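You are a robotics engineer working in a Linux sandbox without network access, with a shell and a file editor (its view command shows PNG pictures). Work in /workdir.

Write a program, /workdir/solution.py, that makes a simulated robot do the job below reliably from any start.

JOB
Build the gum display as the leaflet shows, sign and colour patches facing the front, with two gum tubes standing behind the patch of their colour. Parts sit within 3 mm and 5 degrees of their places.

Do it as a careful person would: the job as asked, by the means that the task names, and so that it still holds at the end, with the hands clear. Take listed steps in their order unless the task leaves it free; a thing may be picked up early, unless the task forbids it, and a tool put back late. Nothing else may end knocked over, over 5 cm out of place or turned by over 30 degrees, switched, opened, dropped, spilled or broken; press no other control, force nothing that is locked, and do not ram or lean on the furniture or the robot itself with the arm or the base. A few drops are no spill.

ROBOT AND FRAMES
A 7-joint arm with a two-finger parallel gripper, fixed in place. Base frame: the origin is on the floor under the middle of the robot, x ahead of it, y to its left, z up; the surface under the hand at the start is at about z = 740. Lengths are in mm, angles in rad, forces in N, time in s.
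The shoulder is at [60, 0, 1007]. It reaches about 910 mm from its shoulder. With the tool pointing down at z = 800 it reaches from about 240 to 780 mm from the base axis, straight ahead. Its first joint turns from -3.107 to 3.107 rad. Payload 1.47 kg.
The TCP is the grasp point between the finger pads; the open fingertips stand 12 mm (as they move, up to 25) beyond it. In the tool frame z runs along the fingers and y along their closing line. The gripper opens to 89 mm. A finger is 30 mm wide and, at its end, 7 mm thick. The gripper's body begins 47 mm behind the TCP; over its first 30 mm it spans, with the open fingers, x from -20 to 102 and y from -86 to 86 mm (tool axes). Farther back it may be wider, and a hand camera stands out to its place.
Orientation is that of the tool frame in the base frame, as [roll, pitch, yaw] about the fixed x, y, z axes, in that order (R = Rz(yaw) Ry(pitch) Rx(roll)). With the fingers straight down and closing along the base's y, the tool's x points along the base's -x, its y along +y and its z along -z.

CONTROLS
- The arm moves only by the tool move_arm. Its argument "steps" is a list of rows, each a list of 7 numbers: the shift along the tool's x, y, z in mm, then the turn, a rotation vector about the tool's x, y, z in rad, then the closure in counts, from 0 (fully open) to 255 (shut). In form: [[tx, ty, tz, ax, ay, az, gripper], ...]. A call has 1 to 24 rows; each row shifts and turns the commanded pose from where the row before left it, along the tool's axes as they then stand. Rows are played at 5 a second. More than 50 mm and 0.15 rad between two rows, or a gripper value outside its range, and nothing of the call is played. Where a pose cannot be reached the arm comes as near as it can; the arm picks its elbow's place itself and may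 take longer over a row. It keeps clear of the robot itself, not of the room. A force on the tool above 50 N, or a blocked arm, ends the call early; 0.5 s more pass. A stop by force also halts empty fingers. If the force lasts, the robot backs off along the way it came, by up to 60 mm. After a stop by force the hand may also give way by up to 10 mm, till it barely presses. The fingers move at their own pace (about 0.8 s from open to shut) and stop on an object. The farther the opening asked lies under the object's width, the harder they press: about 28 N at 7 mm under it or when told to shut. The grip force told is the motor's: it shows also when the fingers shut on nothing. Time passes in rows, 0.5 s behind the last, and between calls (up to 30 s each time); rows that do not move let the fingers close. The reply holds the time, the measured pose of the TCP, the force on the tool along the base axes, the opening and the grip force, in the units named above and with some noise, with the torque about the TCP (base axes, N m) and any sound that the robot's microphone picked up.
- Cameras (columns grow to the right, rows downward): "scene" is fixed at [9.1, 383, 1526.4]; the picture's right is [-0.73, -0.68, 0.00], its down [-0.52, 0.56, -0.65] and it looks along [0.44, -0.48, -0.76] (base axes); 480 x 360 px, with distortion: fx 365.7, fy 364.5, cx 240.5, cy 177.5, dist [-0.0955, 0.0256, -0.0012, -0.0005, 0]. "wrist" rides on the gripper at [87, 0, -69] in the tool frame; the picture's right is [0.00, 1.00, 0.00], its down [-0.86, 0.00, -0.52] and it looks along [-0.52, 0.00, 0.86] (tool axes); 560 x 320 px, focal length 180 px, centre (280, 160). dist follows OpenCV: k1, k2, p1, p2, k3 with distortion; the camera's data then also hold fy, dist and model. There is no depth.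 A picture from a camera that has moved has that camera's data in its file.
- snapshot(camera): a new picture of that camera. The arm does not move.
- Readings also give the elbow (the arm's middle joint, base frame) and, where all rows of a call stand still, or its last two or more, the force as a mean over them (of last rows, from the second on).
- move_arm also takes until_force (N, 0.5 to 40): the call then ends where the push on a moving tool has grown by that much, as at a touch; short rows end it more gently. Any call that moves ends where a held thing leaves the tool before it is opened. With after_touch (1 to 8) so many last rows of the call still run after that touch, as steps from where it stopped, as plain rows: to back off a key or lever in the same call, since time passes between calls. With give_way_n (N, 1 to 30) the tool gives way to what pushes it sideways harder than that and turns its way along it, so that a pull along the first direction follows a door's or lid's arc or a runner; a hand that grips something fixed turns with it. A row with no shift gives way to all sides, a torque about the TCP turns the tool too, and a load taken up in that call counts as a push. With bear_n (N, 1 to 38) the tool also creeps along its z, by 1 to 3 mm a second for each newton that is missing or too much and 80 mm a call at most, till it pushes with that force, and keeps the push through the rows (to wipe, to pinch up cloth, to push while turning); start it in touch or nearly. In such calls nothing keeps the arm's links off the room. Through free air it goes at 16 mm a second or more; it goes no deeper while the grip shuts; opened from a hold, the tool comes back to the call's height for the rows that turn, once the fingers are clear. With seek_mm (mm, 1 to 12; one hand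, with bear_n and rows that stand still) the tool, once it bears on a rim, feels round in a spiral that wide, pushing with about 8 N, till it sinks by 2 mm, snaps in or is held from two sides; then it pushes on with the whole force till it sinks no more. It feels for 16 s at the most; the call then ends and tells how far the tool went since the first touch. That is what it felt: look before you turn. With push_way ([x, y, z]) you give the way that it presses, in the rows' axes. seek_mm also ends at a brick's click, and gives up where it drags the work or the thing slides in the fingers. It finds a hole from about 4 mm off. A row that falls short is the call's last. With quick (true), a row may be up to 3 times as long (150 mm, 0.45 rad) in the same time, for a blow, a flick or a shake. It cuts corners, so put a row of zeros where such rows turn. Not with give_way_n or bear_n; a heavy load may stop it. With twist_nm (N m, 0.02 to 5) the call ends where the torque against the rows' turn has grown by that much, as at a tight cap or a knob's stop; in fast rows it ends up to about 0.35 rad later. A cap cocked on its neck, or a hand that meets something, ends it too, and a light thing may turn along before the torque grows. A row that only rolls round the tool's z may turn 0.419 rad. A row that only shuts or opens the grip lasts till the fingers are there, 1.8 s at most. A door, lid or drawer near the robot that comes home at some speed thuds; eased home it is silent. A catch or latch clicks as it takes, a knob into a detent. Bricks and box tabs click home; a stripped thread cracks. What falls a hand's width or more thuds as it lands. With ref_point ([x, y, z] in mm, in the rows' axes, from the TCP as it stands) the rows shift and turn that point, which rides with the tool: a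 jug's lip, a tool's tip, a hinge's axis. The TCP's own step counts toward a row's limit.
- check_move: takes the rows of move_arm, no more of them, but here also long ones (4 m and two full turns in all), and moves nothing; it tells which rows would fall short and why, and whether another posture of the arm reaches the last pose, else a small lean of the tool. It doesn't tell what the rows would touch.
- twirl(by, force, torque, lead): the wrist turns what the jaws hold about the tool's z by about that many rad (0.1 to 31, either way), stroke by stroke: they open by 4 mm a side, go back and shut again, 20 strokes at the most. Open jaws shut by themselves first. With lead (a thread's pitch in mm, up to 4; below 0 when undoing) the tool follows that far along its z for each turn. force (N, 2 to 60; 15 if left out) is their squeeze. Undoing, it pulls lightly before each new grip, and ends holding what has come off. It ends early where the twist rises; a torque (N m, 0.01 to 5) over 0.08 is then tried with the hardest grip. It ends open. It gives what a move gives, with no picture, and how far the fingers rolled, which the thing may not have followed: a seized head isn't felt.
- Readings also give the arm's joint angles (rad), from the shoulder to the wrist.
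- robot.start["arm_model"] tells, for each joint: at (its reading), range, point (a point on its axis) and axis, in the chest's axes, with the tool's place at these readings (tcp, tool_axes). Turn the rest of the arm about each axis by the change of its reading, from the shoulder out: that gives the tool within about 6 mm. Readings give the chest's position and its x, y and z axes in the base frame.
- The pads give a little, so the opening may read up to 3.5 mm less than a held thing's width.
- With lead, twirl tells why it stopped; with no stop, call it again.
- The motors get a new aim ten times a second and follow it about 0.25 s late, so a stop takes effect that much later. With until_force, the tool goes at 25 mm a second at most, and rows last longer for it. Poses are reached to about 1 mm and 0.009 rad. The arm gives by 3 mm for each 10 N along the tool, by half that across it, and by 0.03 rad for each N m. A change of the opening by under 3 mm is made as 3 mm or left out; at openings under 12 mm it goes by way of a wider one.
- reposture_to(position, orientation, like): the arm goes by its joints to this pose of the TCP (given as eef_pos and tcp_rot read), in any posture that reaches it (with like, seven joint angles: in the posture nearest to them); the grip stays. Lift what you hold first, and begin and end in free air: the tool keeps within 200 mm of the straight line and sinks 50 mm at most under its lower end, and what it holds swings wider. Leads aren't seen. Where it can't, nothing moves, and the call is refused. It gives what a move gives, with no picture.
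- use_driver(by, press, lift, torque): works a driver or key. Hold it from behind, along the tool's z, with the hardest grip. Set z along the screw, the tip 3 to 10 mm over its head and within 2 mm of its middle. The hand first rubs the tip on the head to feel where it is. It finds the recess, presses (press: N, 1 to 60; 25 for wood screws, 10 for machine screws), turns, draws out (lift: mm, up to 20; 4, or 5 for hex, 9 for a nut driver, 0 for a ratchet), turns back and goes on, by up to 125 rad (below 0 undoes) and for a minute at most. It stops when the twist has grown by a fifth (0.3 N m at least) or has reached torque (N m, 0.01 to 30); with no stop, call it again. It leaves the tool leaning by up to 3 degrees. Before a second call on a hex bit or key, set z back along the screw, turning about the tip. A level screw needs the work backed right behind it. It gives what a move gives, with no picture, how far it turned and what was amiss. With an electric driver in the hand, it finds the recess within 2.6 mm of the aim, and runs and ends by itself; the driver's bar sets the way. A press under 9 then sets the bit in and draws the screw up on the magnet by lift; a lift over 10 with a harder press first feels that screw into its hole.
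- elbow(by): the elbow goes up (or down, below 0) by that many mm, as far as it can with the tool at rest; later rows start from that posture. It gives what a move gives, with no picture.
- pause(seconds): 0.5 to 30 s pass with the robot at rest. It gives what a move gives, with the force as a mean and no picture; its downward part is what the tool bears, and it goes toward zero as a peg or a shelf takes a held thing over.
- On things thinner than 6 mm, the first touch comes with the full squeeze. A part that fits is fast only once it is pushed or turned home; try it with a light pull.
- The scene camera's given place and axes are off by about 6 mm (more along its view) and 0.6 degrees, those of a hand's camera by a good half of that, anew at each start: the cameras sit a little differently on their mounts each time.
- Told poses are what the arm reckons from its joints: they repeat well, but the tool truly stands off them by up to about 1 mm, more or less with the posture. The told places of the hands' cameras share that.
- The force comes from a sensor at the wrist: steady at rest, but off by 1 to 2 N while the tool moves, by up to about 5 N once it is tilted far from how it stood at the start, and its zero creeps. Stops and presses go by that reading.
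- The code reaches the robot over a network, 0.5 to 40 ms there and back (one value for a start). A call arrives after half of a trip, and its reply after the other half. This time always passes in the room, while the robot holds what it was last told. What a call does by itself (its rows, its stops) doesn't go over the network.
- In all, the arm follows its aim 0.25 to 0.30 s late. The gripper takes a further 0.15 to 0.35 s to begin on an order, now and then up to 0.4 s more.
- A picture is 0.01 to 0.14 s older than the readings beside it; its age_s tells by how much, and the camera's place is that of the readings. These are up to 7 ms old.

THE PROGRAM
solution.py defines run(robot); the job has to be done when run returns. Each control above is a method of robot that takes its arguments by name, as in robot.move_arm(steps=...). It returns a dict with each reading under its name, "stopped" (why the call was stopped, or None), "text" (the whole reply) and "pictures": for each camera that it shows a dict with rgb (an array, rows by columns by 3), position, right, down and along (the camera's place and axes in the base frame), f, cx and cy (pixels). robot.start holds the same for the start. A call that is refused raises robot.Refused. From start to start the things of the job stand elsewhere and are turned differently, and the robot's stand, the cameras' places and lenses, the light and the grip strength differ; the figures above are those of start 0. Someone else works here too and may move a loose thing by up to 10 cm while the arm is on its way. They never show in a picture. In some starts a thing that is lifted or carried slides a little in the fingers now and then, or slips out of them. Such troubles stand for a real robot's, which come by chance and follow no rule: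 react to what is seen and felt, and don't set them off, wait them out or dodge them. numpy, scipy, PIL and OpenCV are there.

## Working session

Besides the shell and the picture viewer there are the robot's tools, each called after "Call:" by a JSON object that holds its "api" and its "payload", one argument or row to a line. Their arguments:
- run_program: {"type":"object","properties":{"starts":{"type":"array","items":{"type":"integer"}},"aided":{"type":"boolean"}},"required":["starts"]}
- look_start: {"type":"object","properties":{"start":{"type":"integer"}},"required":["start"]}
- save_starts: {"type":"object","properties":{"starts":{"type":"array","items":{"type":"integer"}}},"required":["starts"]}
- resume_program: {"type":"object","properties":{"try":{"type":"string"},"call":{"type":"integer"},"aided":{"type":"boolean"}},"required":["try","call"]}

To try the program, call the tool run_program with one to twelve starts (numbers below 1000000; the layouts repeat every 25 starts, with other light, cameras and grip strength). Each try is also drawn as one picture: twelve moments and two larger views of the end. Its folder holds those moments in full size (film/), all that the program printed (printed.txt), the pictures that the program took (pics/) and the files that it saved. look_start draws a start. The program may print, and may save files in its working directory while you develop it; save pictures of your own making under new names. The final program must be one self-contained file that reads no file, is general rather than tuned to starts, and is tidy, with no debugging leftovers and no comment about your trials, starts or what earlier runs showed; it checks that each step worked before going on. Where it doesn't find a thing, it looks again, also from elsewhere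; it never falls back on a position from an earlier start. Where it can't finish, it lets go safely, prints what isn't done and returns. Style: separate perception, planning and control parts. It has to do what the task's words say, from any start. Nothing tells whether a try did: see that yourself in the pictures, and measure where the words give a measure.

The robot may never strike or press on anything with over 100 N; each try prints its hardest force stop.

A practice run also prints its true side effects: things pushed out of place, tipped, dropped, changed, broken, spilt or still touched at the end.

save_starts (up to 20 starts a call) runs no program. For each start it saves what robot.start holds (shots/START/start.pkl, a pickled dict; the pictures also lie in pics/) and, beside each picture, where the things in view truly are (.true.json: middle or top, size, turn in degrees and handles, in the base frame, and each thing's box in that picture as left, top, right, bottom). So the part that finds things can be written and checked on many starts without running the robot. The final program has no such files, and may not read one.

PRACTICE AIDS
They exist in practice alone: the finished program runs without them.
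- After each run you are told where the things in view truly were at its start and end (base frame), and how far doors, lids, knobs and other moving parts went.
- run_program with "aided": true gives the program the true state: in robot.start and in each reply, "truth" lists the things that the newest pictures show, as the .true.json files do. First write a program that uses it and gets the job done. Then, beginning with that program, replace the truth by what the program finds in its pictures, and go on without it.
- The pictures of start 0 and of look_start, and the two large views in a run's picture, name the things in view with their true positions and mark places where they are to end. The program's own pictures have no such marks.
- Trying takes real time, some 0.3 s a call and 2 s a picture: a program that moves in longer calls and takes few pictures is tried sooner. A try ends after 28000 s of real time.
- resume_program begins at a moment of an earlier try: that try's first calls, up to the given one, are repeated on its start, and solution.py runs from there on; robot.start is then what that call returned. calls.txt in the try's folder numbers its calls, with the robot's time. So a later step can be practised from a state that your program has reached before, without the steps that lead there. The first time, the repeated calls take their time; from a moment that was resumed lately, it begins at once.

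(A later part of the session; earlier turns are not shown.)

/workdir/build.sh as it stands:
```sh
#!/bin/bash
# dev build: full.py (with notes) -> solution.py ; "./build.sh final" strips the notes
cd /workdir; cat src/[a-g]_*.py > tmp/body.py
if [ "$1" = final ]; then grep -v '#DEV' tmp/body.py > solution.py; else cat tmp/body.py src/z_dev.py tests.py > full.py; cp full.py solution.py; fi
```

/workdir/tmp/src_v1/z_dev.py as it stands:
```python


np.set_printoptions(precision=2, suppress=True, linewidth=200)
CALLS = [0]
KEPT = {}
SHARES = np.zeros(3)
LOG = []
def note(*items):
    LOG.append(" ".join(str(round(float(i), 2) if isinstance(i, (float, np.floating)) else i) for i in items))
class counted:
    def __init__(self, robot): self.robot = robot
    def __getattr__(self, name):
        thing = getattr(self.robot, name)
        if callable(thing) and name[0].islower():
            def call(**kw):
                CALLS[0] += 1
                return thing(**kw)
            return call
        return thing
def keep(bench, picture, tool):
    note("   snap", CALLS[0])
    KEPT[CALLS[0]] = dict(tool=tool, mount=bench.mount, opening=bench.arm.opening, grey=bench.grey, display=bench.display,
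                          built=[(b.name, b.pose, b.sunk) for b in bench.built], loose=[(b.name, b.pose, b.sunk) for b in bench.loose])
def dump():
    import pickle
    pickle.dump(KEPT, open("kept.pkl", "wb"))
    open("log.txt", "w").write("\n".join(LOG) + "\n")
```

```bash
cd /workdir && cat src/e_arm.py src/f_bench.py
```

```text
# ======================================================================================
# Control
# ======================================================================================

SHUT = 255
OPENINGS, CLOSURES = (0, 11.9, 22.7, 36.7, 54, 72.1, FULL_OPENING), (SHUT, 220, 190, 150, 100, 50, 0)
PARKING_LEVEL = 1080.0
PLAIN_POSTURE = (-0.3, 0.0, 2.0, 0.0, 1.4, 0.0)  # of all joints but the first


def closure_for(opening):
    return float(np.interp(opening, OPENINGS, CLOSURES))


def opening_for(closure):
    return float(np.interp(closure, CLOSURES[::-1], OPENINGS[::-1]))


def nearest_on(path, tool):
    """The pose on the path that the tool has got to; the tool's own if it has left the path."""
    poses = [nudged(before, share * offset(before, after))
             for before, after in zip(path, path[1:]) for share in np.linspace(0, 1, 11)]
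    misses = [separation(tool, other) for other in poses]
    return poses[np.argmin(misses)] if min(misses) < 2.5 else tool


class Arm:
    """Moves the tool along paths of poses and keeps track of what it was told."""

    def __init__(self, robot):
        self.robot = robot
        self.reading = robot.start
        self.aim = self.tool
        self.closure = closure_for(self.opening)
        self.grip_width = 0.0  # of what the fingers hold

    @property
    def tool(self):
        return pose(self.reading["eef_pos"], Rotation.from_euler("xyz", self.reading["tcp_rot"]).as_matrix())

    @property
    def opening(self):
        return self.reading["gripper_width"]

    def order(self, control, **arguments):
        try:
            return control(**arguments)
        except self.robot.Refused as refusal:
            raise Setback(f"the robot refused an order: {refusal}") from refusal

    def rows(self, path):
        """Rows for the path, rounded as the robot takes them, and the poses that they lead through."""
        rows, poses = [], [self.aim]
        for target in path:
            twist = offset(poses[-1], target)
            twist = np.r_[twist[:3].round(1), twist[3:].round(3)]
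            rows.append([*map(float, twist), self.closure])
            poses.append(nudged(poses[-1], twist))
        return rows, poses

    def play(self, path, **options):
        """Follows the path; False if it was stopped on the way."""
        for first in range(0, len(path), 24):
            rows, poses = self.rows(path[first:first + 24])
            self.reading = self.order(self.robot.move_arm, steps=rows, **options)
            stopped = self.reading["stopped"]
            log_reading(self)  #DEV
            stopped = stopped or separation(self.tool, poses[-1]) > 20
            self.aim = nearest_on(poses, self.tool) if stopped else poses[-1]
            if self.opening < 0.5 * self.grip_width:
                self.grip_width = 0.0
                raise Dropped("it slipped out of the fingers")
            if stopped:
                return False
        return True

    def reaches(self, *poses):
        """Whether the tool can go to these poses, one after another, with some reach to spare."""
        path, poses = [], tuple(shifted(target, 4 * unit(target[:3, 3] * (1, 1, 0))) for target in poses)
        for before, after in zip((self.aim,) + poses, poses):
            path += between(before, after, (1 / 3, 2 / 3, 1))
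        with suppress(Setback):
            return "every row is in reach" in self.order(self.robot.check_move, steps=self.rows(path)[0])["text"]
        return False

    def unwind(self):
        """Goes high over the bench and takes a plain posture there, with all joints far from their ends."""
        angle, rise = azimuth(self.aim), Z * max(PARKING_LEVEL - self.aim[2, 3], 0)
        share = next((share for share in (1, 0.6, 0.3) if self.reaches(shifted(self.aim, share * rise))), 0)
        inward = turn(Z * angle) @ X * -120 * (share < 1)  # a stretched arm has to draw in on its way up
        self.move(shifted(self.aim, share * rise), shifted(self.aim, rise + inward))
        rotation = Rotation.from_matrix(tool_turn(angle + np.pi)).as_euler("xyz")
        position = turn(Z * angle) @ (420, 0, PARKING_LEVEL)
        with suppress(Setback):
            self.reading = self.order(self.robot.reposture_to, position=position.tolist(), orientation=rotation.tolist(),
                                      like=[float(angle), *PLAIN_POSTURE])
        note("unwound", self.reading["joint angles"], self.reading["stopped"])  #DEV
        self.aim = self.tool

    def path(self, poses, stride):
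        return [stop for before, after in zip((self.aim,) + poses, poses) for stop in way(before, after, stride)]

    def move(self, *poses, stride=42.0):
        """Goes through free air by way of the poses and comes to rest at the last."""
        if not self.play(self.path(poses, stride) + [poses[-1]] * 2):
            nearly = [index for index, via in enumerate(poses[:-1]) if separation(self.tool, via) < 20]
            if nearly and not self.reading["stopped"]:  # a pose on the way lay just out of reach
                return self.move(*poses[nearly[-1] + 1:], stride=stride)
            setback = Bump("the arm met something") if self.reading["stopped"] else Setback("the arm fell short")
            self.rest(4)
            raise setback
        error = offset(self.tool, poses[-1])
        if np.linalg.norm(error[:3]) > 1.3 or np.abs(error[3:]).max() > 0.009:
            note("move error", error * [1, 1, 1, 1e3, 1e3, 1e3])  #DEV
            self.aim = self.tool
            self.play(self.path(poses[-1:], stride) + [poses[-1]] * 2)

    def feel(self, *poses, stride=2.0, force=4.0):
        """Goes slowly by way of the poses till the tool touches something; False if it did."""
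        return self.play(self.path(poses, stride), until_force=force)

    def shift(self, shift, stride=2.0, force=4.0):
        """Feels its way straight along the shift."""
        return self.feel(shifted(self.aim, shift), stride=stride, force=force)

    def snug_up(self, direction, most):
        """Creeps along the direction, a mm at a time, till something pushes back; False if nothing does."""
        self.rest()
        unloaded = np.array(self.reading["force"])
        for _ in range(most):
            self.play([shifted(self.aim, direction)] * 2)
            note("   snug", self.tool[:3, 3] @ direction, (unloaded - self.reading["force"]) @ direction, self.reading["force"])  #DEV
            if (unloaded - self.reading["force"]) @ direction > 2:
                return True
        return False

    def seek(self):
        """Pushes down on what the tool rests on and feels round for a way in."""
        self.play([self.aim] * 2, bear_n=8, seek_mm=4, push_way=[*map(float, -self.aim[2, :3])])
        self.aim = self.tool

    def rest(self, rows=2):
        self.play([self.aim] * rows)

    def open_to(self, opening):
        self.closure, self.grip_width = closure_for(opening), 0.0
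        self.rest(3)
        note("   opened", opening, self.opening, np.array(self.reading["joint angles"]))  #DEV

    def grip(self, width):
        """Shuts the fingers; False if they did not stop on something of that width."""
        self.closure = SHUT
        self.rest(3)
        note("   closed", self.opening, self.reading["finger_force"], self.reading["force"])  #DEV
        if abs(self.opening - width) > 0.15 * width + 1:
            return False
        self.grip_width = width
        return True

    def line_up(self, goal, points):
        """Brings points that ride with the tool as near to their level place as the motors' steps allow."""
        best, least = None, np.inf
        for _ in range(4):
            tool = self.tool
            misses = (carry(goal, points) - carry(tool, points))[:, :2]
            worst = np.linalg.norm(misses, axis=1).max()
            if worst < least:
                best, least = self.aim, worst
            if least < 0.5:
                return
            spin = turn(Z * 0.7 * wrapped(tool_yaw(goal) - tool_yaw(tool)))
            self.play([pose(self.aim[:3, 3] + [*0.7 * misses.mean(axis=0), 0], spin @ self.aim[:3, :3])] * 3)
        note("   line up", least)  #DEV
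        self.play([best] * 3)


# ======================================================================================
# The job: keeping track of the bench
# ======================================================================================

MAT_LEVEL = 747.0
ROUND = (((-2, 0.1), (-1.2, 0.25), (-2.2, -0.3)), ((0, 0.5), (0, 0.65)),  # four stances, with some to fall back on
         ((0, 0.0), (0, 0.15), (0.8, 0.5)), ((2, 0.1), (1.2, 0.25), (2.2, -0.3)))
KIT = [step.name for step in building_steps() + stocking_steps(FLAVOURS)]


def kit_without(bodies):
    names = list(KIT)
    for body in bodies:
        names.remove(body.name)
    return names


class Bench:
    """What is known of the bench, and the looking by which it is kept up to date."""

    def __init__(self, robot, arm):
        self.robot, self.arm = robot, arm
        self.mount = inverse(arm.tool) @ told_place(robot.start["pictures"]["wrist"])
        self.grey = None
        self.display = None
        self.base = Body("base", BASE, pose(), -5)
        self.built = []    # the parts that are in place, in the display's frame
        self.loose, self.racks = [], []
        self.held = None   # the part in the fingers, in the tool's frame
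        self.stray = None  # a part that has left the fingers and not been seen since, where it is thought to be

    @property
    def mat(self):
        return self.display[2, 3] - BASE_HEIGHT

    def assembly(self):
        return [] if self.display is None else moved([self.base] + self.built, pose(), self.display)

    def things(self, but=None):
        return [body for body in self.assembly() + self.loose + [self.stray] if body and body is not but]

    def obstacles(self, but=None):
        return self.things(but) + self.racks

    def way_to(self, start, end, held):
        load = [hand(pose(), FULL_OPENING)] + [held] * bool(held)
        return route(start, end, load, self.things(), MAT_LEVEL + 85)

    def travel(self, end):
        self.arm.move(*self.way_to(self.arm.aim, end, self.held))

    # Taking pictures

    def snap(self):
        picture = self.robot.snapshot(camera="wrist")["pictures"]["wrist"]
        keep(self)  #DEV
        tool = self.arm.tool
        return View(picture, tool @ self.mount, hand(tool, self.arm.opening, wedged=False), self.grey)

    def look(self, target, distance, stances):
        """A view of the target from the first stance (yaw and lean) that the arm can take, or None."""
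        for share, (yaw, lean) in product((1, 1.25), stances):
            camera = tool_turn(yaw, lean) @ self.mount[:3, :3]
            tool = pose(target - share * distance * camera[:, 2], camera) @ inverse(self.mount)
            opening = opening_for(self.arm.closure)
            if self.display is None or clear_of_bench(tool, opening, self.display):
                if hand_room(tool, opening, self.obstacles()) > 12:
                    if self.arm.reaches(*self.way_to(self.arm.aim, tool, self.held)):
                        self.travel(tool)
                        return self.snap()
        return None

    def look_down(self, target, distance):
        yaw = np.arctan2(target[1], target[0]) if self.display is None else heading(self.display)
        return self.look(target, distance, [(yaw + np.pi + spin, lean) for spin in (0, 1.2, -1.2) for lean in (0.4, 0.15)])

    def look_at_front(self, frame, point, distance):
        stances = [(heading(frame) + spin, lean) for lean in (0, -0.25) for spin in (0.7, -0.7, 0, 1.0, -1.0)]
        return self.look(carry(frame, point), distance, stances)

    def look_round(self, target):
        """Views of the target from several sides."""
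        self.arm.closure = closure_for(FULL_OPENING)
        yaw = np.arctan2(target[1], target[0]) + np.pi
        views = [self.look(target, 270, [(yaw + spin, lean) for spin, lean in stances]) for stances in ROUND]
        return [view for view in views if view]

    # Finding the display

    def spot_base(self, target):
        """The rough pose of the base, but for a half turn, if it lies near the target."""
        view = self.look_down(target, 410)
        guesses = Chart([view], target, 300, cell=3).candidates(BASE, target[2], 3) if view else []
        fits = [locate([view], self.base.at(guess), [], 12, 4) for guess in guesses]
        note("base", [(round(float(f.support), 2), f.count) for f in fits])  #DEV
        return max(fits, key=lambda result: result.count, default=None)

    def find_display(self):
        """Looks where the scene camera sees a likely base, then all over the bench."""
        level = MAT_LEVEL + BASE_HEIGHT
        picture = self.robot.snapshot(camera="scene")["pictures"]["scene"]
        chart = Chart([View(picture, told_place(picture))], 350 * X, 600, cell=5)
        targets = [guess[:3, 3] for guess in chart.candidates(BASE, level, 1)]
        targets += [turn(Z * angle) @ (520, 0, level) for angle in (0, 0.6, -0.6, 1.2, -1.2, 1.8, -1.8)]
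        for target in targets:
            best = self.spot_base(target)
            if best and best.support > 0.6 and best.count > 80 and self.measure_display(best.pose):
                return
        raise Trouble("the display's base was not found")

    def measure_display(self, rough):
        """Looks at the base from all sides, which also tells how the camera sits on the hand."""
        sightings, views = [], []
        for yaw, lean in ((np.pi, 0.4), (np.pi / 2, 0.4), (np.pi / 2, 0), (np.pi, 0), (-np.pi / 2, 0), (-np.pi / 2, 0.4)):
            view = self.look(carry(rough, 10 * X), 275 - 70 * lean, [(heading(rough) + yaw, lean)])
            if not view:
                continue
            if not sightings:
                turns = [locate([view], self.base.at(guess), [], 9, 4) for guess in (rough, rough @ BASE_TURNED)]
                note("turns", [(round(float(f.support), 2), f.count) for f in turns])  #DEV
                rough = max(turns, key=lambda result: result.count).pose
            near = locate([view], self.base.at(rough), [], 9, 4).pose
            seen = fit([view], [self.base.at(near)], [], near, np.repeat([10, 0.03], 3))
            if seen.support > 0.6:
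                sightings.append((view.hand.pose, seen))
                views.append(view)
        if len(sightings) < 4:
            return False
        self.grey = mat_colour(views, rough)
        self.mount, self.display = calibrate(sightings, self.mount, rough)
        note("display", self.display[:3, 3], np.degrees(heading(self.display)), "grey", self.grey)  #DEV
        return True

    def track(self, view, point):
        """Sets the display's pose by this view, most exactly at the given point of it; False if it isn't seen."""
        bodies = self.assembly()
        scenery = self.things()[len(bodies):] + moved([self.held] * bool(self.held), pose(), view.hand.pose)
        shifts, yaws = np.linspace(-10, 10, 17), np.linspace(-0.04, 0.04, 9)
        starts = self.display, search([view], bodies, scenery, self.display, {0: shifts, 1: shifts, 5: yaws}, 20)
        spread = (4, 4, 2, 0.005, 0.005, 0.015)
        result = max((fit([view], bodies, scenery, self.display, spread, start, (3, 2, 1.2)) for start in starts),
                     key=lambda result: result.count)
        seen, known = carry(result.pose, point), carry(self.display, point)
        seen += (seen - view.eye) * (known - seen)[2] / (seen - view.eye)[2]
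        note("   display", (seen - known) @ self.display[:3, :3], wrapped(heading(result.pose) - heading(self.display)) * 1e3, result.support, result.count)  #DEV
        if result.support > 0.5:
            self.display = upright(seen, heading(result.pose)) @ pose(-point)
        return result.support > 0.5

    def find_display_again(self):
        """Looks for the display from above when it is not where it was."""
        former, best = self.display, self.spot_base(self.display[:3, 3])
        view = self.snap()
        for guess in [former] + ([best.pose, best.pose @ BASE_TURNED] if best else []):
            self.display = upright((*guess[:2, 3], former[2, 3]), heading(guess))
            if abs(wrapped(heading(guess) - heading(former))) < 1.5 and self.track(view, np.zeros(3)):
                return
        self.display = former
        raise Setback("the display was not found again")

    # Finding the parts

    def add_loose(self, part):
        """Notes a part that was found; one that looks the same from behind is taken to face the front."""
        if part.stands and part.shape.period < 4 and part.pose[:3, 0] @ self.display[:3, 0] < 0:
            part.pose = part.pose @ HALF_TURN
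        note("found", part.name, offset(self.display, part.pose) * [1, 1, 1, 57.3, 57.3, 57.3], part.centre)  #DEV
        self.loose.append(part)

    def survey(self, spots, distance):
        """Looks down at the spots and adds the standing parts that aren't known yet, the tallest first."""
        views = [view for spot in spots if (view := self.look_down(spot, distance))]
        middle = np.mean(spots, axis=0)
        chart = Chart(views, middle, np.abs(spots - middle).max() + 140)
        for name in sorted(kit_without(self.built + self.loose), key=lambda name: -SHAPES[name].size[2]):
            if views and (part := chart.find(name, self.mat, self.things())):
                self.add_loose(part)
                self.racks += [rack_under(part)] * (part.sunk > 2)

    def survey_bench(self, stagger=0.0):
        """Surveys the bench in lines across the display; a stagger puts them between the first ones."""
        columns = np.arange(-270 - 90 * stagger, 361 + 90 * stagger - 90, 180)
        lines = [[(x + 65 * stagger, y, 30) for y in columns[::(-1) ** row]] for row, x in enumerate((20, -110, -240))]
        self.survey(carry(self.display, np.vstack(lines)), 265 - 35 * stagger)

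    def search_near(self, former, point):
        """Looks round the point for a part that may lie in any way, and adds it; False if it isn't there."""
        for _ in range(2):
            views = self.look_round(np.array([*point[:2], max(point[2], self.mat + 30)]))
            part = views and find_fallen(views, former, self.obstacles(self.stray), np.array([*point[:2], self.mat]))
            if not part:
                return False
            point, last_point = part.centre, point
            if np.linalg.norm((point - last_point)[:2]) < 70:
                break
        self.add_loose(replace(part, sunk=footing(part.name)[1] if part.stands else -1))
        return True

    def search_everywhere(self, former):
        """Searches the bench for a part that may lie in any way, nearest to its former place first."""
        spots = carry(self.display, [(x, y, 0) for x in (20, -170) for y in (-400, -200, 0, 200, 400)])
        spots = sorted(spots, key=lambda spot: np.linalg.norm(spot - former.centre))
        return any(self.search_near(former, spot) for spot in spots)

    def find_stray(self):
        if self.stray and not self.search_near(self.stray, self.stray.centre):
            self.search_everywhere(self.stray)
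        self.stray = None

    def find(self, name, point):
        """The loose part of that name nearest to the point, a fallen one first; looks again if none is known."""
        searches = (lambda: None, lambda: self.survey_bench(1), self.survey_bench,
                    lambda: self.search_everywhere(Body(name, SHAPES[name], pose(point))))
        for look_again in searches:
            look_again()
            if parts := [body for body in self.loose if body.name == name]:
                return min(parts, key=lambda body: (body.stands, np.linalg.norm(body.position - point)))
        raise Trouble(f"no {name} was found")

    def read_front(self, part, height, read):
        """Looks at the part's faces in turn till one can be read, and takes that one as its front."""
        for distance in (210, 210, 260, 260):
            view = self.look_at_front(part.pose, height * Z, distance)
            if view and (reading := read(view, part, self.things(part))):
                return reading
            part.pose = part.pose @ HALF_TURN
        return None

    # Checking

    def sight(self, view, body):
        """The fit of a body that should rest where it was last seen."""
        frame = upright(body.position, tool_yaw(view.hand.pose))
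        span = np.linalg.norm((body.corners - body.position)[:, :2], axis=1).max()
        spread = (1.5, 1.5, 0.1, 0.002, 0.002, min(1.5 / span, 0.03) if body.shape.period or not body.stands else 1e-4)
        result = fit([view], [body], self.things(body), frame, spread, reaches=(4, 2.5, 1.5))
        note("   see", body.name, offset(frame, result.pose) * [1, 1, 1, 1e3, 1e3, 1e3], result.support, result.count, result.expected, SHARES)  #DEV
        return replace(result, pose=moved([body], frame, result.pose)[0].pose)

    def confirm(self, part):
        """Checks that the part and its free-standing neighbours are where they were; finds them again if not."""
        view = self.snap()
        seen = self.sight(view, part)
        gone = [part] * (seen.support < (0.55 if part.stands else 0.4))
        for body in nearby(self.loose, part.position, 190):
            if body is not part and body.sunk < 2:
                result = self.sight(view, body)
                gone += [body] * (result.expected > 25 and result.support < 0.3)
        part.pose = seen.pose
        for body in gone:
            note("gone", body.name, body.position)  #DEV
            self.loose.remove(body)
            count = len(self.loose)
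            if body.stands:
                self.survey(np.array([*body.position[:2], self.mat + 50]) + extruded(circle(75, 4), 2, 0), 250)
            if len(self.loose) == count:
                self.search_near(body, body.centre)
        return not gone

    def sight_held(self, view, held, slack):
        """A held part as this view shows it, in the tool's frame; it may be off along the pads by the slack."""
        tool = view.hand.pose
        body = held.at(tool @ held.pose)
        frame = upright(body.position, tool_yaw(tool))
        length = np.abs((body.corners - body.position) @ frame[:3, 0]).max()
        result = fit([view], [body], self.things(), frame, (slack, 1, 0.1, 0.004, 0.06 / length, 0.006),
                     reaches=(4, 2.5, 1.5, 1.2))
        note("   held", offset(frame, result.pose) * [1, 1, 1, 1e3, 1e3, 1e3], result.support, result.count)  #DEV
        return moved([body], frame, inverse(tool) @ result.pose)[0]

    def sight_placed(self, step):
        """Whether the part that was let go shows at its goal, and how far beside it."""
        view = None
        if step.body.kind == "sign":
            view = self.look_at_front(self.display, step.mouth, 260)
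        elif step.body.kind == "tube":
            view = self.look_down(carry(self.display, step.place + TUBE_HEIGHT * Z), 200)
        view = view or self.snap()
        self.track(view, step.mouth)
        self.stray = body = step.body.at(self.display @ step.goal)
        spread = (*[max(step.play, 0.5)] * 2, 0.5, 0.005, 0.005, 0.005 * bool(step.shape.period) + 1e-4)
        result = fit([view], [body], self.things(body), body.pose, spread, reaches=(4, 2.5, 1.5))
        note("   placed", offset(body.pose, result.pose) * [1, 1, 1, 1e3, 1e3, 1e3], result.support, result.count, SHARES)  #DEV
        return result.support > 0.5, offset(body.pose, result.pose)[:2] * bool(step.play)
```

```bash
cd /workdir && cat src/g_job.py src/z_dev.py
```

```text
# ======================================================================================
# The job: handling the parts
# ======================================================================================

class Job:
    """Takes the leaflet's steps in their order."""

    def __init__(self, robot):
        self.arm = Arm(robot)
        self.bench = Bench(robot, self.arm)
        self.colours = None     # of the low wall's patches, from left to right
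        self.grasp = None       # the latest one, with the part where it was taken from
        self.grip_view = None   # of the held part as it was gripped
        self.gripped = None     # the held part as it was gripped, in the tool's frame
        self.slide = 0.0        # how far it has slid down since
        self.misses = []        # the tool's poses at grasps that have failed in this step
        self.set_aside = []     # the places to which things were moved out of the way in this step

    def run(self):
        bench = self.bench
        if RESUME: return dev_resume(self)  #DEV
        self.arm.unwind()
        bench.find_display()
        bench.survey_bench()
        if TESTS: return dev_tests(self)  #DEV
        for step in building_steps():
            self.take_step(step)
        for step in stocking_steps(self.colours):
            self.take_step(step)
        for step, body in zip(building_steps() + stocking_steps(self.colours), list(bench.built)):
            if step.play:  # these may have been nudged since
                bench.built.remove(body)
                bench.loose.append(body.at(bench.display @ body.pose))
                self.take_step(step)

    def take_step(self, step):
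        note("=====", step.name, np.array(step.place), "call", CALLS[0])  #DEV
        self.misses, self.set_aside, setbacks = [], [], []
        while len(setbacks) < 14 and sum(isinstance(setback, Bump) for setback in setbacks) < 3:
            try:
                if setbacks:
                    self.start_afresh()
                self.try_step(step)
                return
            except Setback as setback:
                print(f"{step.name}: {setback}")
                note("SETBACK", setback)  #DEV
                setbacks.append(setback)
        raise Trouble(f"the {step.name} could not be put in place")

    def start_afresh(self):
        """After a setback: frees the hand, takes it up, and looks for what has left it."""
        arm, bench = self.arm, self.bench
        if bench.held and arm.grip_width:
            self.set_down(self.grasp.part.pose)
        elif bench.held:
            note("DROPPED at", arm.tool[:3, 3], "from", self.grasp.part.position)  #DEV
            part = bench.held.at(arm.tool @ bench.held.pose)
            bench.held, bench.stray = None, part.at(shifted(part.pose, Z * (bench.mat - part.corners[:, 2].min())))
            arm.shift(40 * Z, 10, force=10)
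        arm.unwind()
        bench.find_stray()

    def try_step(self, step):
        bench = self.bench
        part = bench.find(step.name, carry(bench.display, step.place))
        if step.holds(part, bench.display):
            bench.loose.remove(part)
            bench.stray = part
            home = abs(part.position[2] - carry(bench.display, step.place)[2]) < 1.5
        else:
            self.pick(part, step)
            home = self.insert(step)
        self.check(step, home)
        bench.stray = None
        bench.built.append(step.body)

    # Picking up

    def first_reachable(self, moves, entry):
        """The first of the pairs of a grasp and a goal that the arm can carry out, or None."""
        @lru_cache(maxsize=None)
        def worth_trying(grasp):
            untried = all(separation(grasp.tool, miss) > 12 for miss in self.misses)
            return untried and self.arm.reaches(grasp.above, grasp.tool)

        for grasp, goal in islice((move for move in islice(moves, 3000) if worth_trying(move[0])), 100):
            seat, held = goal @ grasp.hold, grasp.part.at(inverse(grasp.hold))
            carrying = self.bench.way_to(grasp.tool, shifted(seat, Z * (entry + 30)), held)
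            if self.arm.reaches(grasp.above, grasp.tool, *carrying, seat):
                note("grasp", CALLS[0], grasp.hold[:3, 3], "width", grasp.width, "from", grasp.tool[:3, 2], "to", seat[:3, 2], goal[:3, 2], getattr(grasp, "rooms", ""))  #DEV
                return grasp, goal
        return None

    def face_front(self, part):
        """Reads a standing part's print, if it has one, and turns its frame to suit; False if it can't be read."""
        if part.name == "low wall":
            self.colours = self.bench.read_front(part, PATCH_HEIGHT, read_patches)
            return bool(self.colours)
        if part.kind == "sign":
            reading = self.bench.read_front(part, 45, read_print)
            if reading == "inverted":
                part.pose = part.pose @ part.shape.turned(np.pi * X)
            return reading == "upright"
        return True

    def pick(self, part, step):
        """Takes the part in a way that suits its place; where that can't be done, moves it or a neighbour first."""
        bench = self.bench
        if part.stands and self.face_front(part):
            moves = roomy_moves(part, GRIPS[part.kind], bench.display @ step.goal, bench.obstacles(part), bench.mount)
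            if move := self.first_reachable(moves, step.entry):
                self.take(part, move[0])
                return
        self.arm.unwind()
        neighbours = [body for body in nearby(bench.loose, part.centre, 160)
                      if body is not part and not any(nearby([body], place, 15) for place in self.set_aside)]
        neighbours.sort(key=lambda body: clearance(part, [body], reach=160))
        if self.move_aside(part, []) or any(self.move_aside(body, [part, bench.assembly()[0]]) for body in neighbours):
            raise Setback("things had to be moved before it could be taken the right way")
        raise Trouble(f"the hand has no room to take the {part.name}")

    def move_aside(self, part, shunned):
        """Sets the part down at a free place, upright if it can, and well away from the shunned bodies."""
        bench = self.bench
        goals = [(cost, goal) for cost, goal in resting_poses(part, bench.racks, bench.things(part), bench.display)
                 if all(clearance(body, [part.at(goal)], reach=70) > 60 for body in shunned)]
        move = self.first_reachable(homeward_moves(part, goals, bench.obstacles(part), bench.display), 20)
        if move:
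            self.take(part, move[0])
            self.set_down(move[1])
            self.set_aside.append(move[1][:3, 3])
        return bool(move)

    def take(self, part, grasp):
        """Takes a last look at the part, grips it, sees how the fingers hold it, and lifts it."""
        arm, bench = self.arm, self.bench
        arm.closure = closure_for(grasp.opening)
        bench.travel(grasp.above)
        part.pose = grasp.part.pose
        if not bench.confirm(part):
            raise Setback("things have been moved")
        bench.loose.remove(part)
        bench.stray = part
        self.grasp = grasp = replace(grasp, part=part)
        self.misses.append(grasp.tool)
        arm.feel(shifted(grasp.above, -11 * way_out(grasp.tool)), grasp.tool, stride=4, force=6)
        arm.rest()
        note("   at grasp", offset(grasp.tool, arm.tool) * [1, 1, 1, 1e3, 1e3, 1e3])  #DEV
        if arm.tool[2, 3] > grasp.tool[2, 3] + 4 or not arm.grip(grasp.width):
            self.let_go(grasp.opening)
            raise Setback("the fingers did not close on it")
        along_pads = offset(grasp.tool, arm.tool) * (1, 0, 1, 0, 1, 0)
        held = replace(part, pose=inverse(nudged(grasp.hold, along_pads)), sunk=part.sunk + 2 * part.stands)
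        bench.stray, self.grip_view, self.slide = None, bench.snap(), 0.0
        bench.held = self.gripped = replace(bench.sight_held(self.grip_view, held, 1.0), sunk=-1)
        if not arm.shift(26 * way_out(arm.aim), 4, force=15):
            arm.feel(grasp.tool)
            self.let_go(grasp.opening)
            raise Setback("it did not come free")
        self.misses.pop()

    def let_go(self, opening):
        """Opens the fingers and takes the hand up, gently till the fingertips are over the part."""
        arm, bench = self.arm, self.bench
        if bench.held:
            bench.held, bench.stray = None, bench.held.at(arm.tool @ bench.held.pose)
        arm.open_to(opening)
        direction = way_out(arm.aim)
        rise = bench.stray.corners[:, 2].max() + 2 - hand(arm.tool, opening).corners[:, 2].min()
        arm.shift(direction * max(rise, 5) / direction[2], 5, force=10)
        arm.move(shifted(arm.aim, 22 * Z))

    # Putting down

    def follow_slide(self, view):
        """Brings the held part's pose up to date; True if it has slid in the fingers since the last look."""
        slide = slide_between(self.grip_view, view, self.gripped) if self.grasp.part.stands else 0.0
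        if abs(slide - self.slide) < 1.5:
            return False
        self.slide = slide
        self.bench.held = self.gripped.at(shifted(self.gripped.pose, -slide * self.grip_view.hand.pose[2, :3]))
        return True

    def seat(self, goal):
        """The tool's pose when the held part is at the goal."""
        return goal @ inverse(self.bench.held.pose)

    def gap(self, goal):
        return self.arm.tool[2, 3] - self.seat(goal)[2, 3]

    def hover(self, goal, height):
        """Carries the held part to a height over its goal, and gives the view from there."""
        self.bench.travel(shifted(self.seat(goal), (height + 22) * Z))
        for _ in range(3):
            self.arm.feel(shifted(self.seat(goal), height * Z), stride=4)
            self.arm.rest()
            view = self.bench.snap()
            if not self.follow_slide(view):
                break
        return view

    def line_up(self, target):
        """Takes the held part exactly to where it is when the tool is at the target."""
        if self.arm.feel(target):
            self.arm.rest()
            self.arm.line_up(target, feet(self.bench.held, target))

    def start_in_slot(self, seat, depth):
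        """Dips one end of a plate into its slot, slides it to the slot's end and lets the other end follow.

        An end that comes down on the rim is tried again a little to either side. False if that doesn't help."""
        arm, (middle, side) = self.arm, foot_line(self.bench.held, seat)
        along, length = unit(side), np.linalg.norm(side)
        tilted = swung(seat, middle, np.cross(Z, along) * 5 / length)
        swings = np.outer((0, 1.1, -1.1, 2.2, -2.2, 0), Z / length)
        for swing in swings:
            self.line_up(shifted(swung(tilted, middle - side / 2, swing), Z * (depth + 6.5) - 2.5 * along))
            entered = arm.shift(-14 * Z, 0.7, force=3)
            note("   dipped", offset(seat, arm.tool) * [1, 1, 1, 1e3, 1e3, 1e3], arm.reading["force"], arm.reading["torque"])  #DEV
            if entered or arm.shift(1.5 * Z, force=15) and arm.snug_up(along, 8):
                break
        snug = arm.aim
        for swing in swings[:-1]:
            if not entered:
                arm.feel(swung(snug, middle + side / 2, swing), force=15)
                entered = arm.shift(-5.5 * Z, 1, force=3) or snug[2, 3] - arm.tool[2, 3] > 4
                note("   entered", offset(seat, arm.tool) * [1, 1, 1, 1e3, 1e3, 1e3], arm.reading["force"], arm.reading["torque"])  #DEV
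        if entered:
            arm.feel(shifted(arm.aim @ inverse(tilted) @ seat, -0.7 * along - 2 * Z), stride=0.7, force=8)
        return entered

    def lower(self, goal, step):
        """Lowers the held part to its goal, feeling for the way in where it is caught; gives the height left."""
        arm, seat = self.arm, self.seat(goal)
        if not step.slot or np.linalg.norm(foot_line(self.bench.held, seat)[1]) < 100:
            self.line_up(shifted(seat, Z * (step.entry + 4)))
        elif not self.start_in_slot(seat, step.entry):
            return step.entry
        arm.shift(-(self.gap(goal) + self.slide + 6) * Z, force=4 if step.play else 8)
        note("   gap", self.gap(goal), arm.reading["force"], offset(seat, arm.tool) * [1, 1, 1, 1e3, 1e3, 1e3])  #DEV
        if self.gap(goal) > step.shortfall:
            self.follow_slide(self.bench.snap())
        before = np.inf
        while step.shortfall < self.gap(goal) < before - 1.5 and not step.play:
            before = self.gap(goal)
            arm.seek()
            note("   SEEK gap", self.gap(goal), arm.reading["force"], offset(seat, arm.tool) * [1, 1, 1, 1e3, 1e3, 1e3])  #DEV
            if np.linalg.norm((arm.tool - seat)[:2, 3]) > 4.5:
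                break
        return self.gap(goal)

    def set_down(self, goal):
        """Puts the held part down outside the display and lets go."""
        part = self.bench.held.at(goal)
        if abs(part.corners[:, 2].min() - self.bench.mat - RACK_FLOOR) < 2:
            step = Step(part.name, (0, 0, 0), footing(part.name)[1], slot=True)
        else:
            step = Step(part.name, (0, 0, 0), 3, play=3, shortfall=20)
        for _ in range(3):
            view = self.hover(goal, step.entry + 10)
            self.bench.held = self.bench.sight_held(view, self.bench.held, 0.01 if self.slide else 0.2)
            if self.lower(goal, step) < step.shortfall or step.play:
                break
        self.let_go(self.grasp.opening)

    def insert(self, step):
        """Puts the held part in its place and lets go; False if it may not have gone all the way down."""
        arm, bench = self.arm, self.bench
        for _ in range(3):
            view = self.hover(bench.display @ step.goal, step.entry + 8)
            if not bench.track(view, step.mouth):
                bench.find_display_again()
                continue
            bench.held = bench.sight_held(view, bench.held, 0.01 if self.slide else 0.2)
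            gap = self.lower(bench.display @ step.goal, step)
            if gap < step.shortfall:
                self.let_go(self.grasp.release)
                return bool(step.play) or abs(gap) < 2.5 and not self.slide
            arm.shift(Z * max(view.hand.pose[2, 3] - arm.aim[2, 3], 3), 3, force=15)
        raise Setback("it does not go in")

    # Checking

    def check(self, step, home):
        """Makes sure that a part that was let go sits in its place, by sight and, in doubt, by touch."""
        for _ in range(4):
            seen, miss = self.bench.sight_placed(step)
            if not (seen and home) and not self.press_home():
                raise Setback("it does not sit in its place")
            if not seen or np.linalg.norm(miss) < 1.3 or not self.set_right(step, miss):
                return
            home = True

    def grasp_in_place(self, style):
        """A grasp in that style on the part that was let go, as it stands in its place; None if there is none."""
        part = self.bench.stray
        grasps = grasps_in_place(part, replace(GRIPS[part.kind], **style), self.bench.obstacles(part))
        return next((grasp for grasp in grasps if self.arm.reaches(grasp.above, grasp.tool)), None)

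    def press_home(self):
        """Presses on the top of the part that was let go; False if the top isn't where it belongs."""
        arm, bench, grasp = self.arm, self.bench, self.grasp_in_place(TOUCHING)
        if not grasp:
            return False
        arm.closure = SHUT
        bench.travel(grasp.above)
        touched = not arm.feel(shifted(grasp.tool, -8 * Z), force=6)
        room = clearance(hand(arm.tool, 0), [bench.stray])
        note("   PRESS", touched, room)  #DEV
        arm.move(grasp.above)
        return touched and abs(room) < 2.5

    def set_right(self, step, miss):
        """Moves a part that stands beside its place by that miss; False if the hand has no room for it."""
        arm, bench, grasp = self.arm, self.bench, self.grasp_in_place(SHALLOW if step.play else {})
        note("   SET RIGHT", miss, bool(grasp))  #DEV
        if not grasp:
            return False
        start = shifted(grasp.tool, bench.display[:3, :2] @ miss)
        arm.closure = closure_for(grasp.opening)
        bench.travel(shifted(start, Z * (grasp.depth + 12)))
        if arm.feel(start) and arm.grip(grasp.width):
            end = shifted(nudged(grasp.tool, offset(start, arm.tool) * (1, 0, 1, 0, 1, 0)), 3 * Z)
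            arm.feel(shifted(start, 3 * Z), end, stride=1.5, force=15)
            arm.rest()
            arm.line_up(end, [(0, 0, fingertip(grasp.width))])
            note("   shifted", offset(end, arm.tool) * [1, 1, 1, 1e3, 1e3, 1e3])  #DEV
            arm.shift(-4.5 * Z, 1, force=3)
        self.let_go(grasp.release)
        return True

    def stand_down(self):
        """Puts back what the fingers still hold, or else sets it down under the hand, and takes the hand clear."""
        with suppress(Trouble):
            if self.bench.held and self.arm.grip_width:
                self.set_down(self.grasp.part.pose)
        with suppress(Trouble):
            if self.arm.grip_width:
                self.arm.shift(-300 * Z, 5)
                self.let_go(self.grasp.opening)
        with suppress(Trouble):
            self.arm.shift(100 * Z, 20, force=10)


def run(robot):
    robot = counted(robot)  #DEV
    job = Job(robot)
    try:
        job.run()
    except Trouble as trouble:
        print(f"Not finished: {trouble}. Not in place: {', '.join(kit_without(job.bench.built))}.")
    finally:
        dump()  #DEV
        job.stand_down()
        dump()  #DEV


np.set_printoptions(precision=2, suppress=True, linewidth=200)
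CALLS = [0]
KEPT = {}
SHARES = np.zeros(3)
LOG = []
TRUTH = [None]
def note(*items):
    LOG.append(" ".join(str(round(float(i), 2) if isinstance(i, (float, np.floating)) else i) for i in items))
class counted:
    def __init__(self, robot): self.robot = robot
    def __getattr__(self, name):
        thing = getattr(self.robot, name)
        if callable(thing) and name[0].islower():
            def call(**kw):
                CALLS[0] += 1
                reply = thing(**kw)
                if name == "snapshot": TRUTH[0] = reply.get("truth")
                return reply
            return call
        return thing
def log_reading(arm):
    r = arm.reading
    if any(w in r["text"].lower() for w in ("heard", "thud", "sound", "click")): note("SOUND", CALLS[0], r["text"][-300:].replace("\n", " | "))
    if not r["stopped"] and "short" in r["text"]: note("   TEXT", CALLS[0], r["text"][:500].replace("\n", " | "))
    if r["stopped"]:
        why = r["stopped"].replace("the force on the tool changed by as much as was asked", "touch").split("; the commanded")[0]
        note("   stopped:", CALLS[0], why[:160], arm.tool[:3, 3], r["force"], arm.opening)
def keep(bench):
    note("   snap", CALLS[0])
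    KEPT[CALLS[0]] = dict(tool=bench.arm.tool, mount=bench.mount, opening=bench.arm.opening, grey=bench.grey, display=bench.display, truth=TRUTH[0],
                          built=[(b.name, b.pose, b.sunk) for b in bench.built], loose=[(b.name, b.pose, b.sunk) for b in bench.loose],
                          racks=[(b.name, b.pose) for b in bench.racks], stray=bench.stray and (bench.stray.name, bench.stray.pose), held=bench.held and (bench.held.name, bench.held.pose))
def dump():
    import pickle
    pickle.dump(KEPT, open("kept.pkl", "wb"))
    open("log.txt", "w").write("\n".join(LOG) + "\n")
class Done(Exception): pass
def dev_tests(job):
    arm, bench = job.arm, job.bench
    steps = building_steps() + stocking_steps(FLAVOURS)
    for name, point, roll, yaw in TESTS:
        step = next(s for s in steps if s.name == name)
        first = [True]
        def insert(step):
            if first[0]:
                first[0] = False
                frame = bench.display @ upright(np.array(point) - BASE_HEIGHT * Z, yaw) @ pose((0, 0, 0), turn(np.array(roll)))
                bench.travel(job.seat(frame))
                arm.open_to(FULL_OPENING); arm.rest(4)
                raise Dropped("TEST DROP")
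            job.set_down(job.grasp.part.pose)
            bench.find_stray()
            raise Done()
        job.insert = insert
        try:
            job.take_step(step)
        except Done:
            print("RECOVERED", name, CALLS[0])
        except Trouble as trouble:
            print("FAILED", name, trouble, CALLS[0]); job.stand_down(); bench.stray = None
        dump()
class Done(Exception): pass
RESUME = None
def dev_resume(job):
    import pickle
    run, call, count = RESUME
    K = pickle.load(open("/workdir/runs/%s/kept.pkl" % run, "rb")); k = K[min(n for n in K if n > call)]
    bench = job.bench; CALLS[0] = call
    bench.mount, bench.grey, bench.display = k["mount"], k["grey"], k["display"]
    bench.built = [Body(n, SHAPES[n], p, s) for n, p, s in k["built"]]
    bench.loose = [Body(n, SHAPES[n], p, s) for n, p, s in k["loose"]]
    names = {"panel": "side panel", "divider": "lane divider", "post": "sign post", "sign": "header sign", "wall": "low wall"}
    bench.racks = [rack_under(Body(names[n.split()[-1]], SHAPES[names[n.split()[-1]]], p)) for n, p in k["racks"]]
    job.colours = list(FLAVOURS)
    for step in (building_steps() + stocking_steps(FLAVOURS))[len(bench.built):][:count]:
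        job.take_step(step)
```

```bash
cd /workdir && cat rs.py t_f.py kv.py && ls runs | tail -12 && ./build.sh && python -c "import solution" && echo ok
```

```text
import sys,re,glob
for r in sys.argv[1:]:
    L=open(r+'/log.txt').read().split('\n'); print('##',r, open(r+'/printed.txt').read().strip().replace('\n',' | ')[:500])
    out=[]
    num=lambda l:[float(x) for x in re.findall(r'-?\d+\.?\d*(?:e-?\d+)?',l)]
    for l in L:
        s=l.strip()
        if s.startswith('====='): out.append('\n '+s[6:s.index('[')].replace(' gum tube','').replace('lane ','').replace('side ','').strip()+'@'+s.split()[-1])
        elif not out: continue
        elif s.startswith('slide') and num(s)[0]>1.4: out.append('SLID%.1f'%num(s)[0])
        elif s.startswith('gap') and abs(num(s)[0])>2: out.append('g%.1f'%num(s)[0])
        elif s.startswith('SEEK'): q=num(s); out.append('SEEK%.1f(%.1f,%.1f)'%(q[0],q[4],q[5]))
        elif s.startswith('PROBE'): q=num(s); out.append('PR%.1f:%.1f'%(q[0],q[1]))
        elif s.startswith('placed'):
            q=num(s)
            if q[6]<.62 or max(abs(q[0]),abs(q[1]))>1: out.append('p(%.1f,%.1f)%.2f'%(q[0],q[1],q[6]))
        elif s.startswith('display') and (num(s)[4]<.7 or max(map(abs,num(s)[:2]))>2): q=num(s); out.append('D(%.1f,%.1f,%.0f)%.2f'%(q[0],q[1],q[3],q[4]))
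        elif s.startswith('found'): q=num(s); out.append('F(%.0f,%.0f,%.0f|%.0f,%.0f,%.0f)'%tuple(q[:6]))
        elif s.startswith(('PRESS','SET RIGHT','DROPPED','gone','SOUND','SETBACK')): out.append(re.sub(r'\s+',' ',s)[:60])
    print(' '.join(out).replace('\n ',' |'))
from kv import *
import sys
def final(r):
    K=kept(r); T={}
    last=sorted(K)[-1]; D=K[last]['display']; inv=inverse(D)
    steps=building_steps()+stocking_steps(FLAVOURS)
    got={}
    for n in sorted(K)[-6:]:
        for x in K[n]['truth'] or []:
            for i,s in enumerate(steps):
                g=np.array(s.place)+np.mean(s.shape.bounds,0)
                e=carry(inv,x['centre'])-g
                if x['name']==s.name and np.linalg.norm(e)<15: got[i]=(e,x['tilt'])
    ref=np.mean([got[i][0] for i in got if i<9],0)
    print(r[5:],'ref',ref,' '.join('%s(%.1f,%.1f,%.1f)%s'%(steps[i].name.split()[-1][:3],*(got[i][0]-ref),'t%d'%got[i][1] if got[i][1] else '') for i in sorted(got) if i>=11 or np.abs(got[i][0]-ref).max()>1.2))
for r in sys.argv[1:]: final(r)
from dv import *
def kept(run):
    return pickle.load(open(run+'/kept.pkl','rb'))
def state(run,n,K=None):
    K=K or kept(run); k=K[n]
    files=sorted(glob.glob(run+'/pics/*_wrist.png'),key=lambda f:int(f.split('/')[-1].split('_')[0]))[1:]
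    pic=loadpic(files[sorted(K).index(n)][:-4])
    v=View(pic,k['tool']@k['mount'],hand(k["tool"],k["opening"],False),k['grey'])
    sh=lambda n: BASE if n=='base' else SHAPES[n]
    built=[Body(a,sh(a),k['display']@p,s) for a,p,s in [('base',np.eye(4),-5)]*(not k['built'] or k['built'][0][0]!='base')+k['built']] if k['display'] is not None else []
    loose=[Body(a,sh(a),p,s) for a,p,s in k['loose']]
    return v,built,loose,k
031_start19
032_start19
033_start3
034_start3
035_start0
035_start6
036_start11
036_start12
036_start13
036_start14
036_start15
036_start8
ok
```

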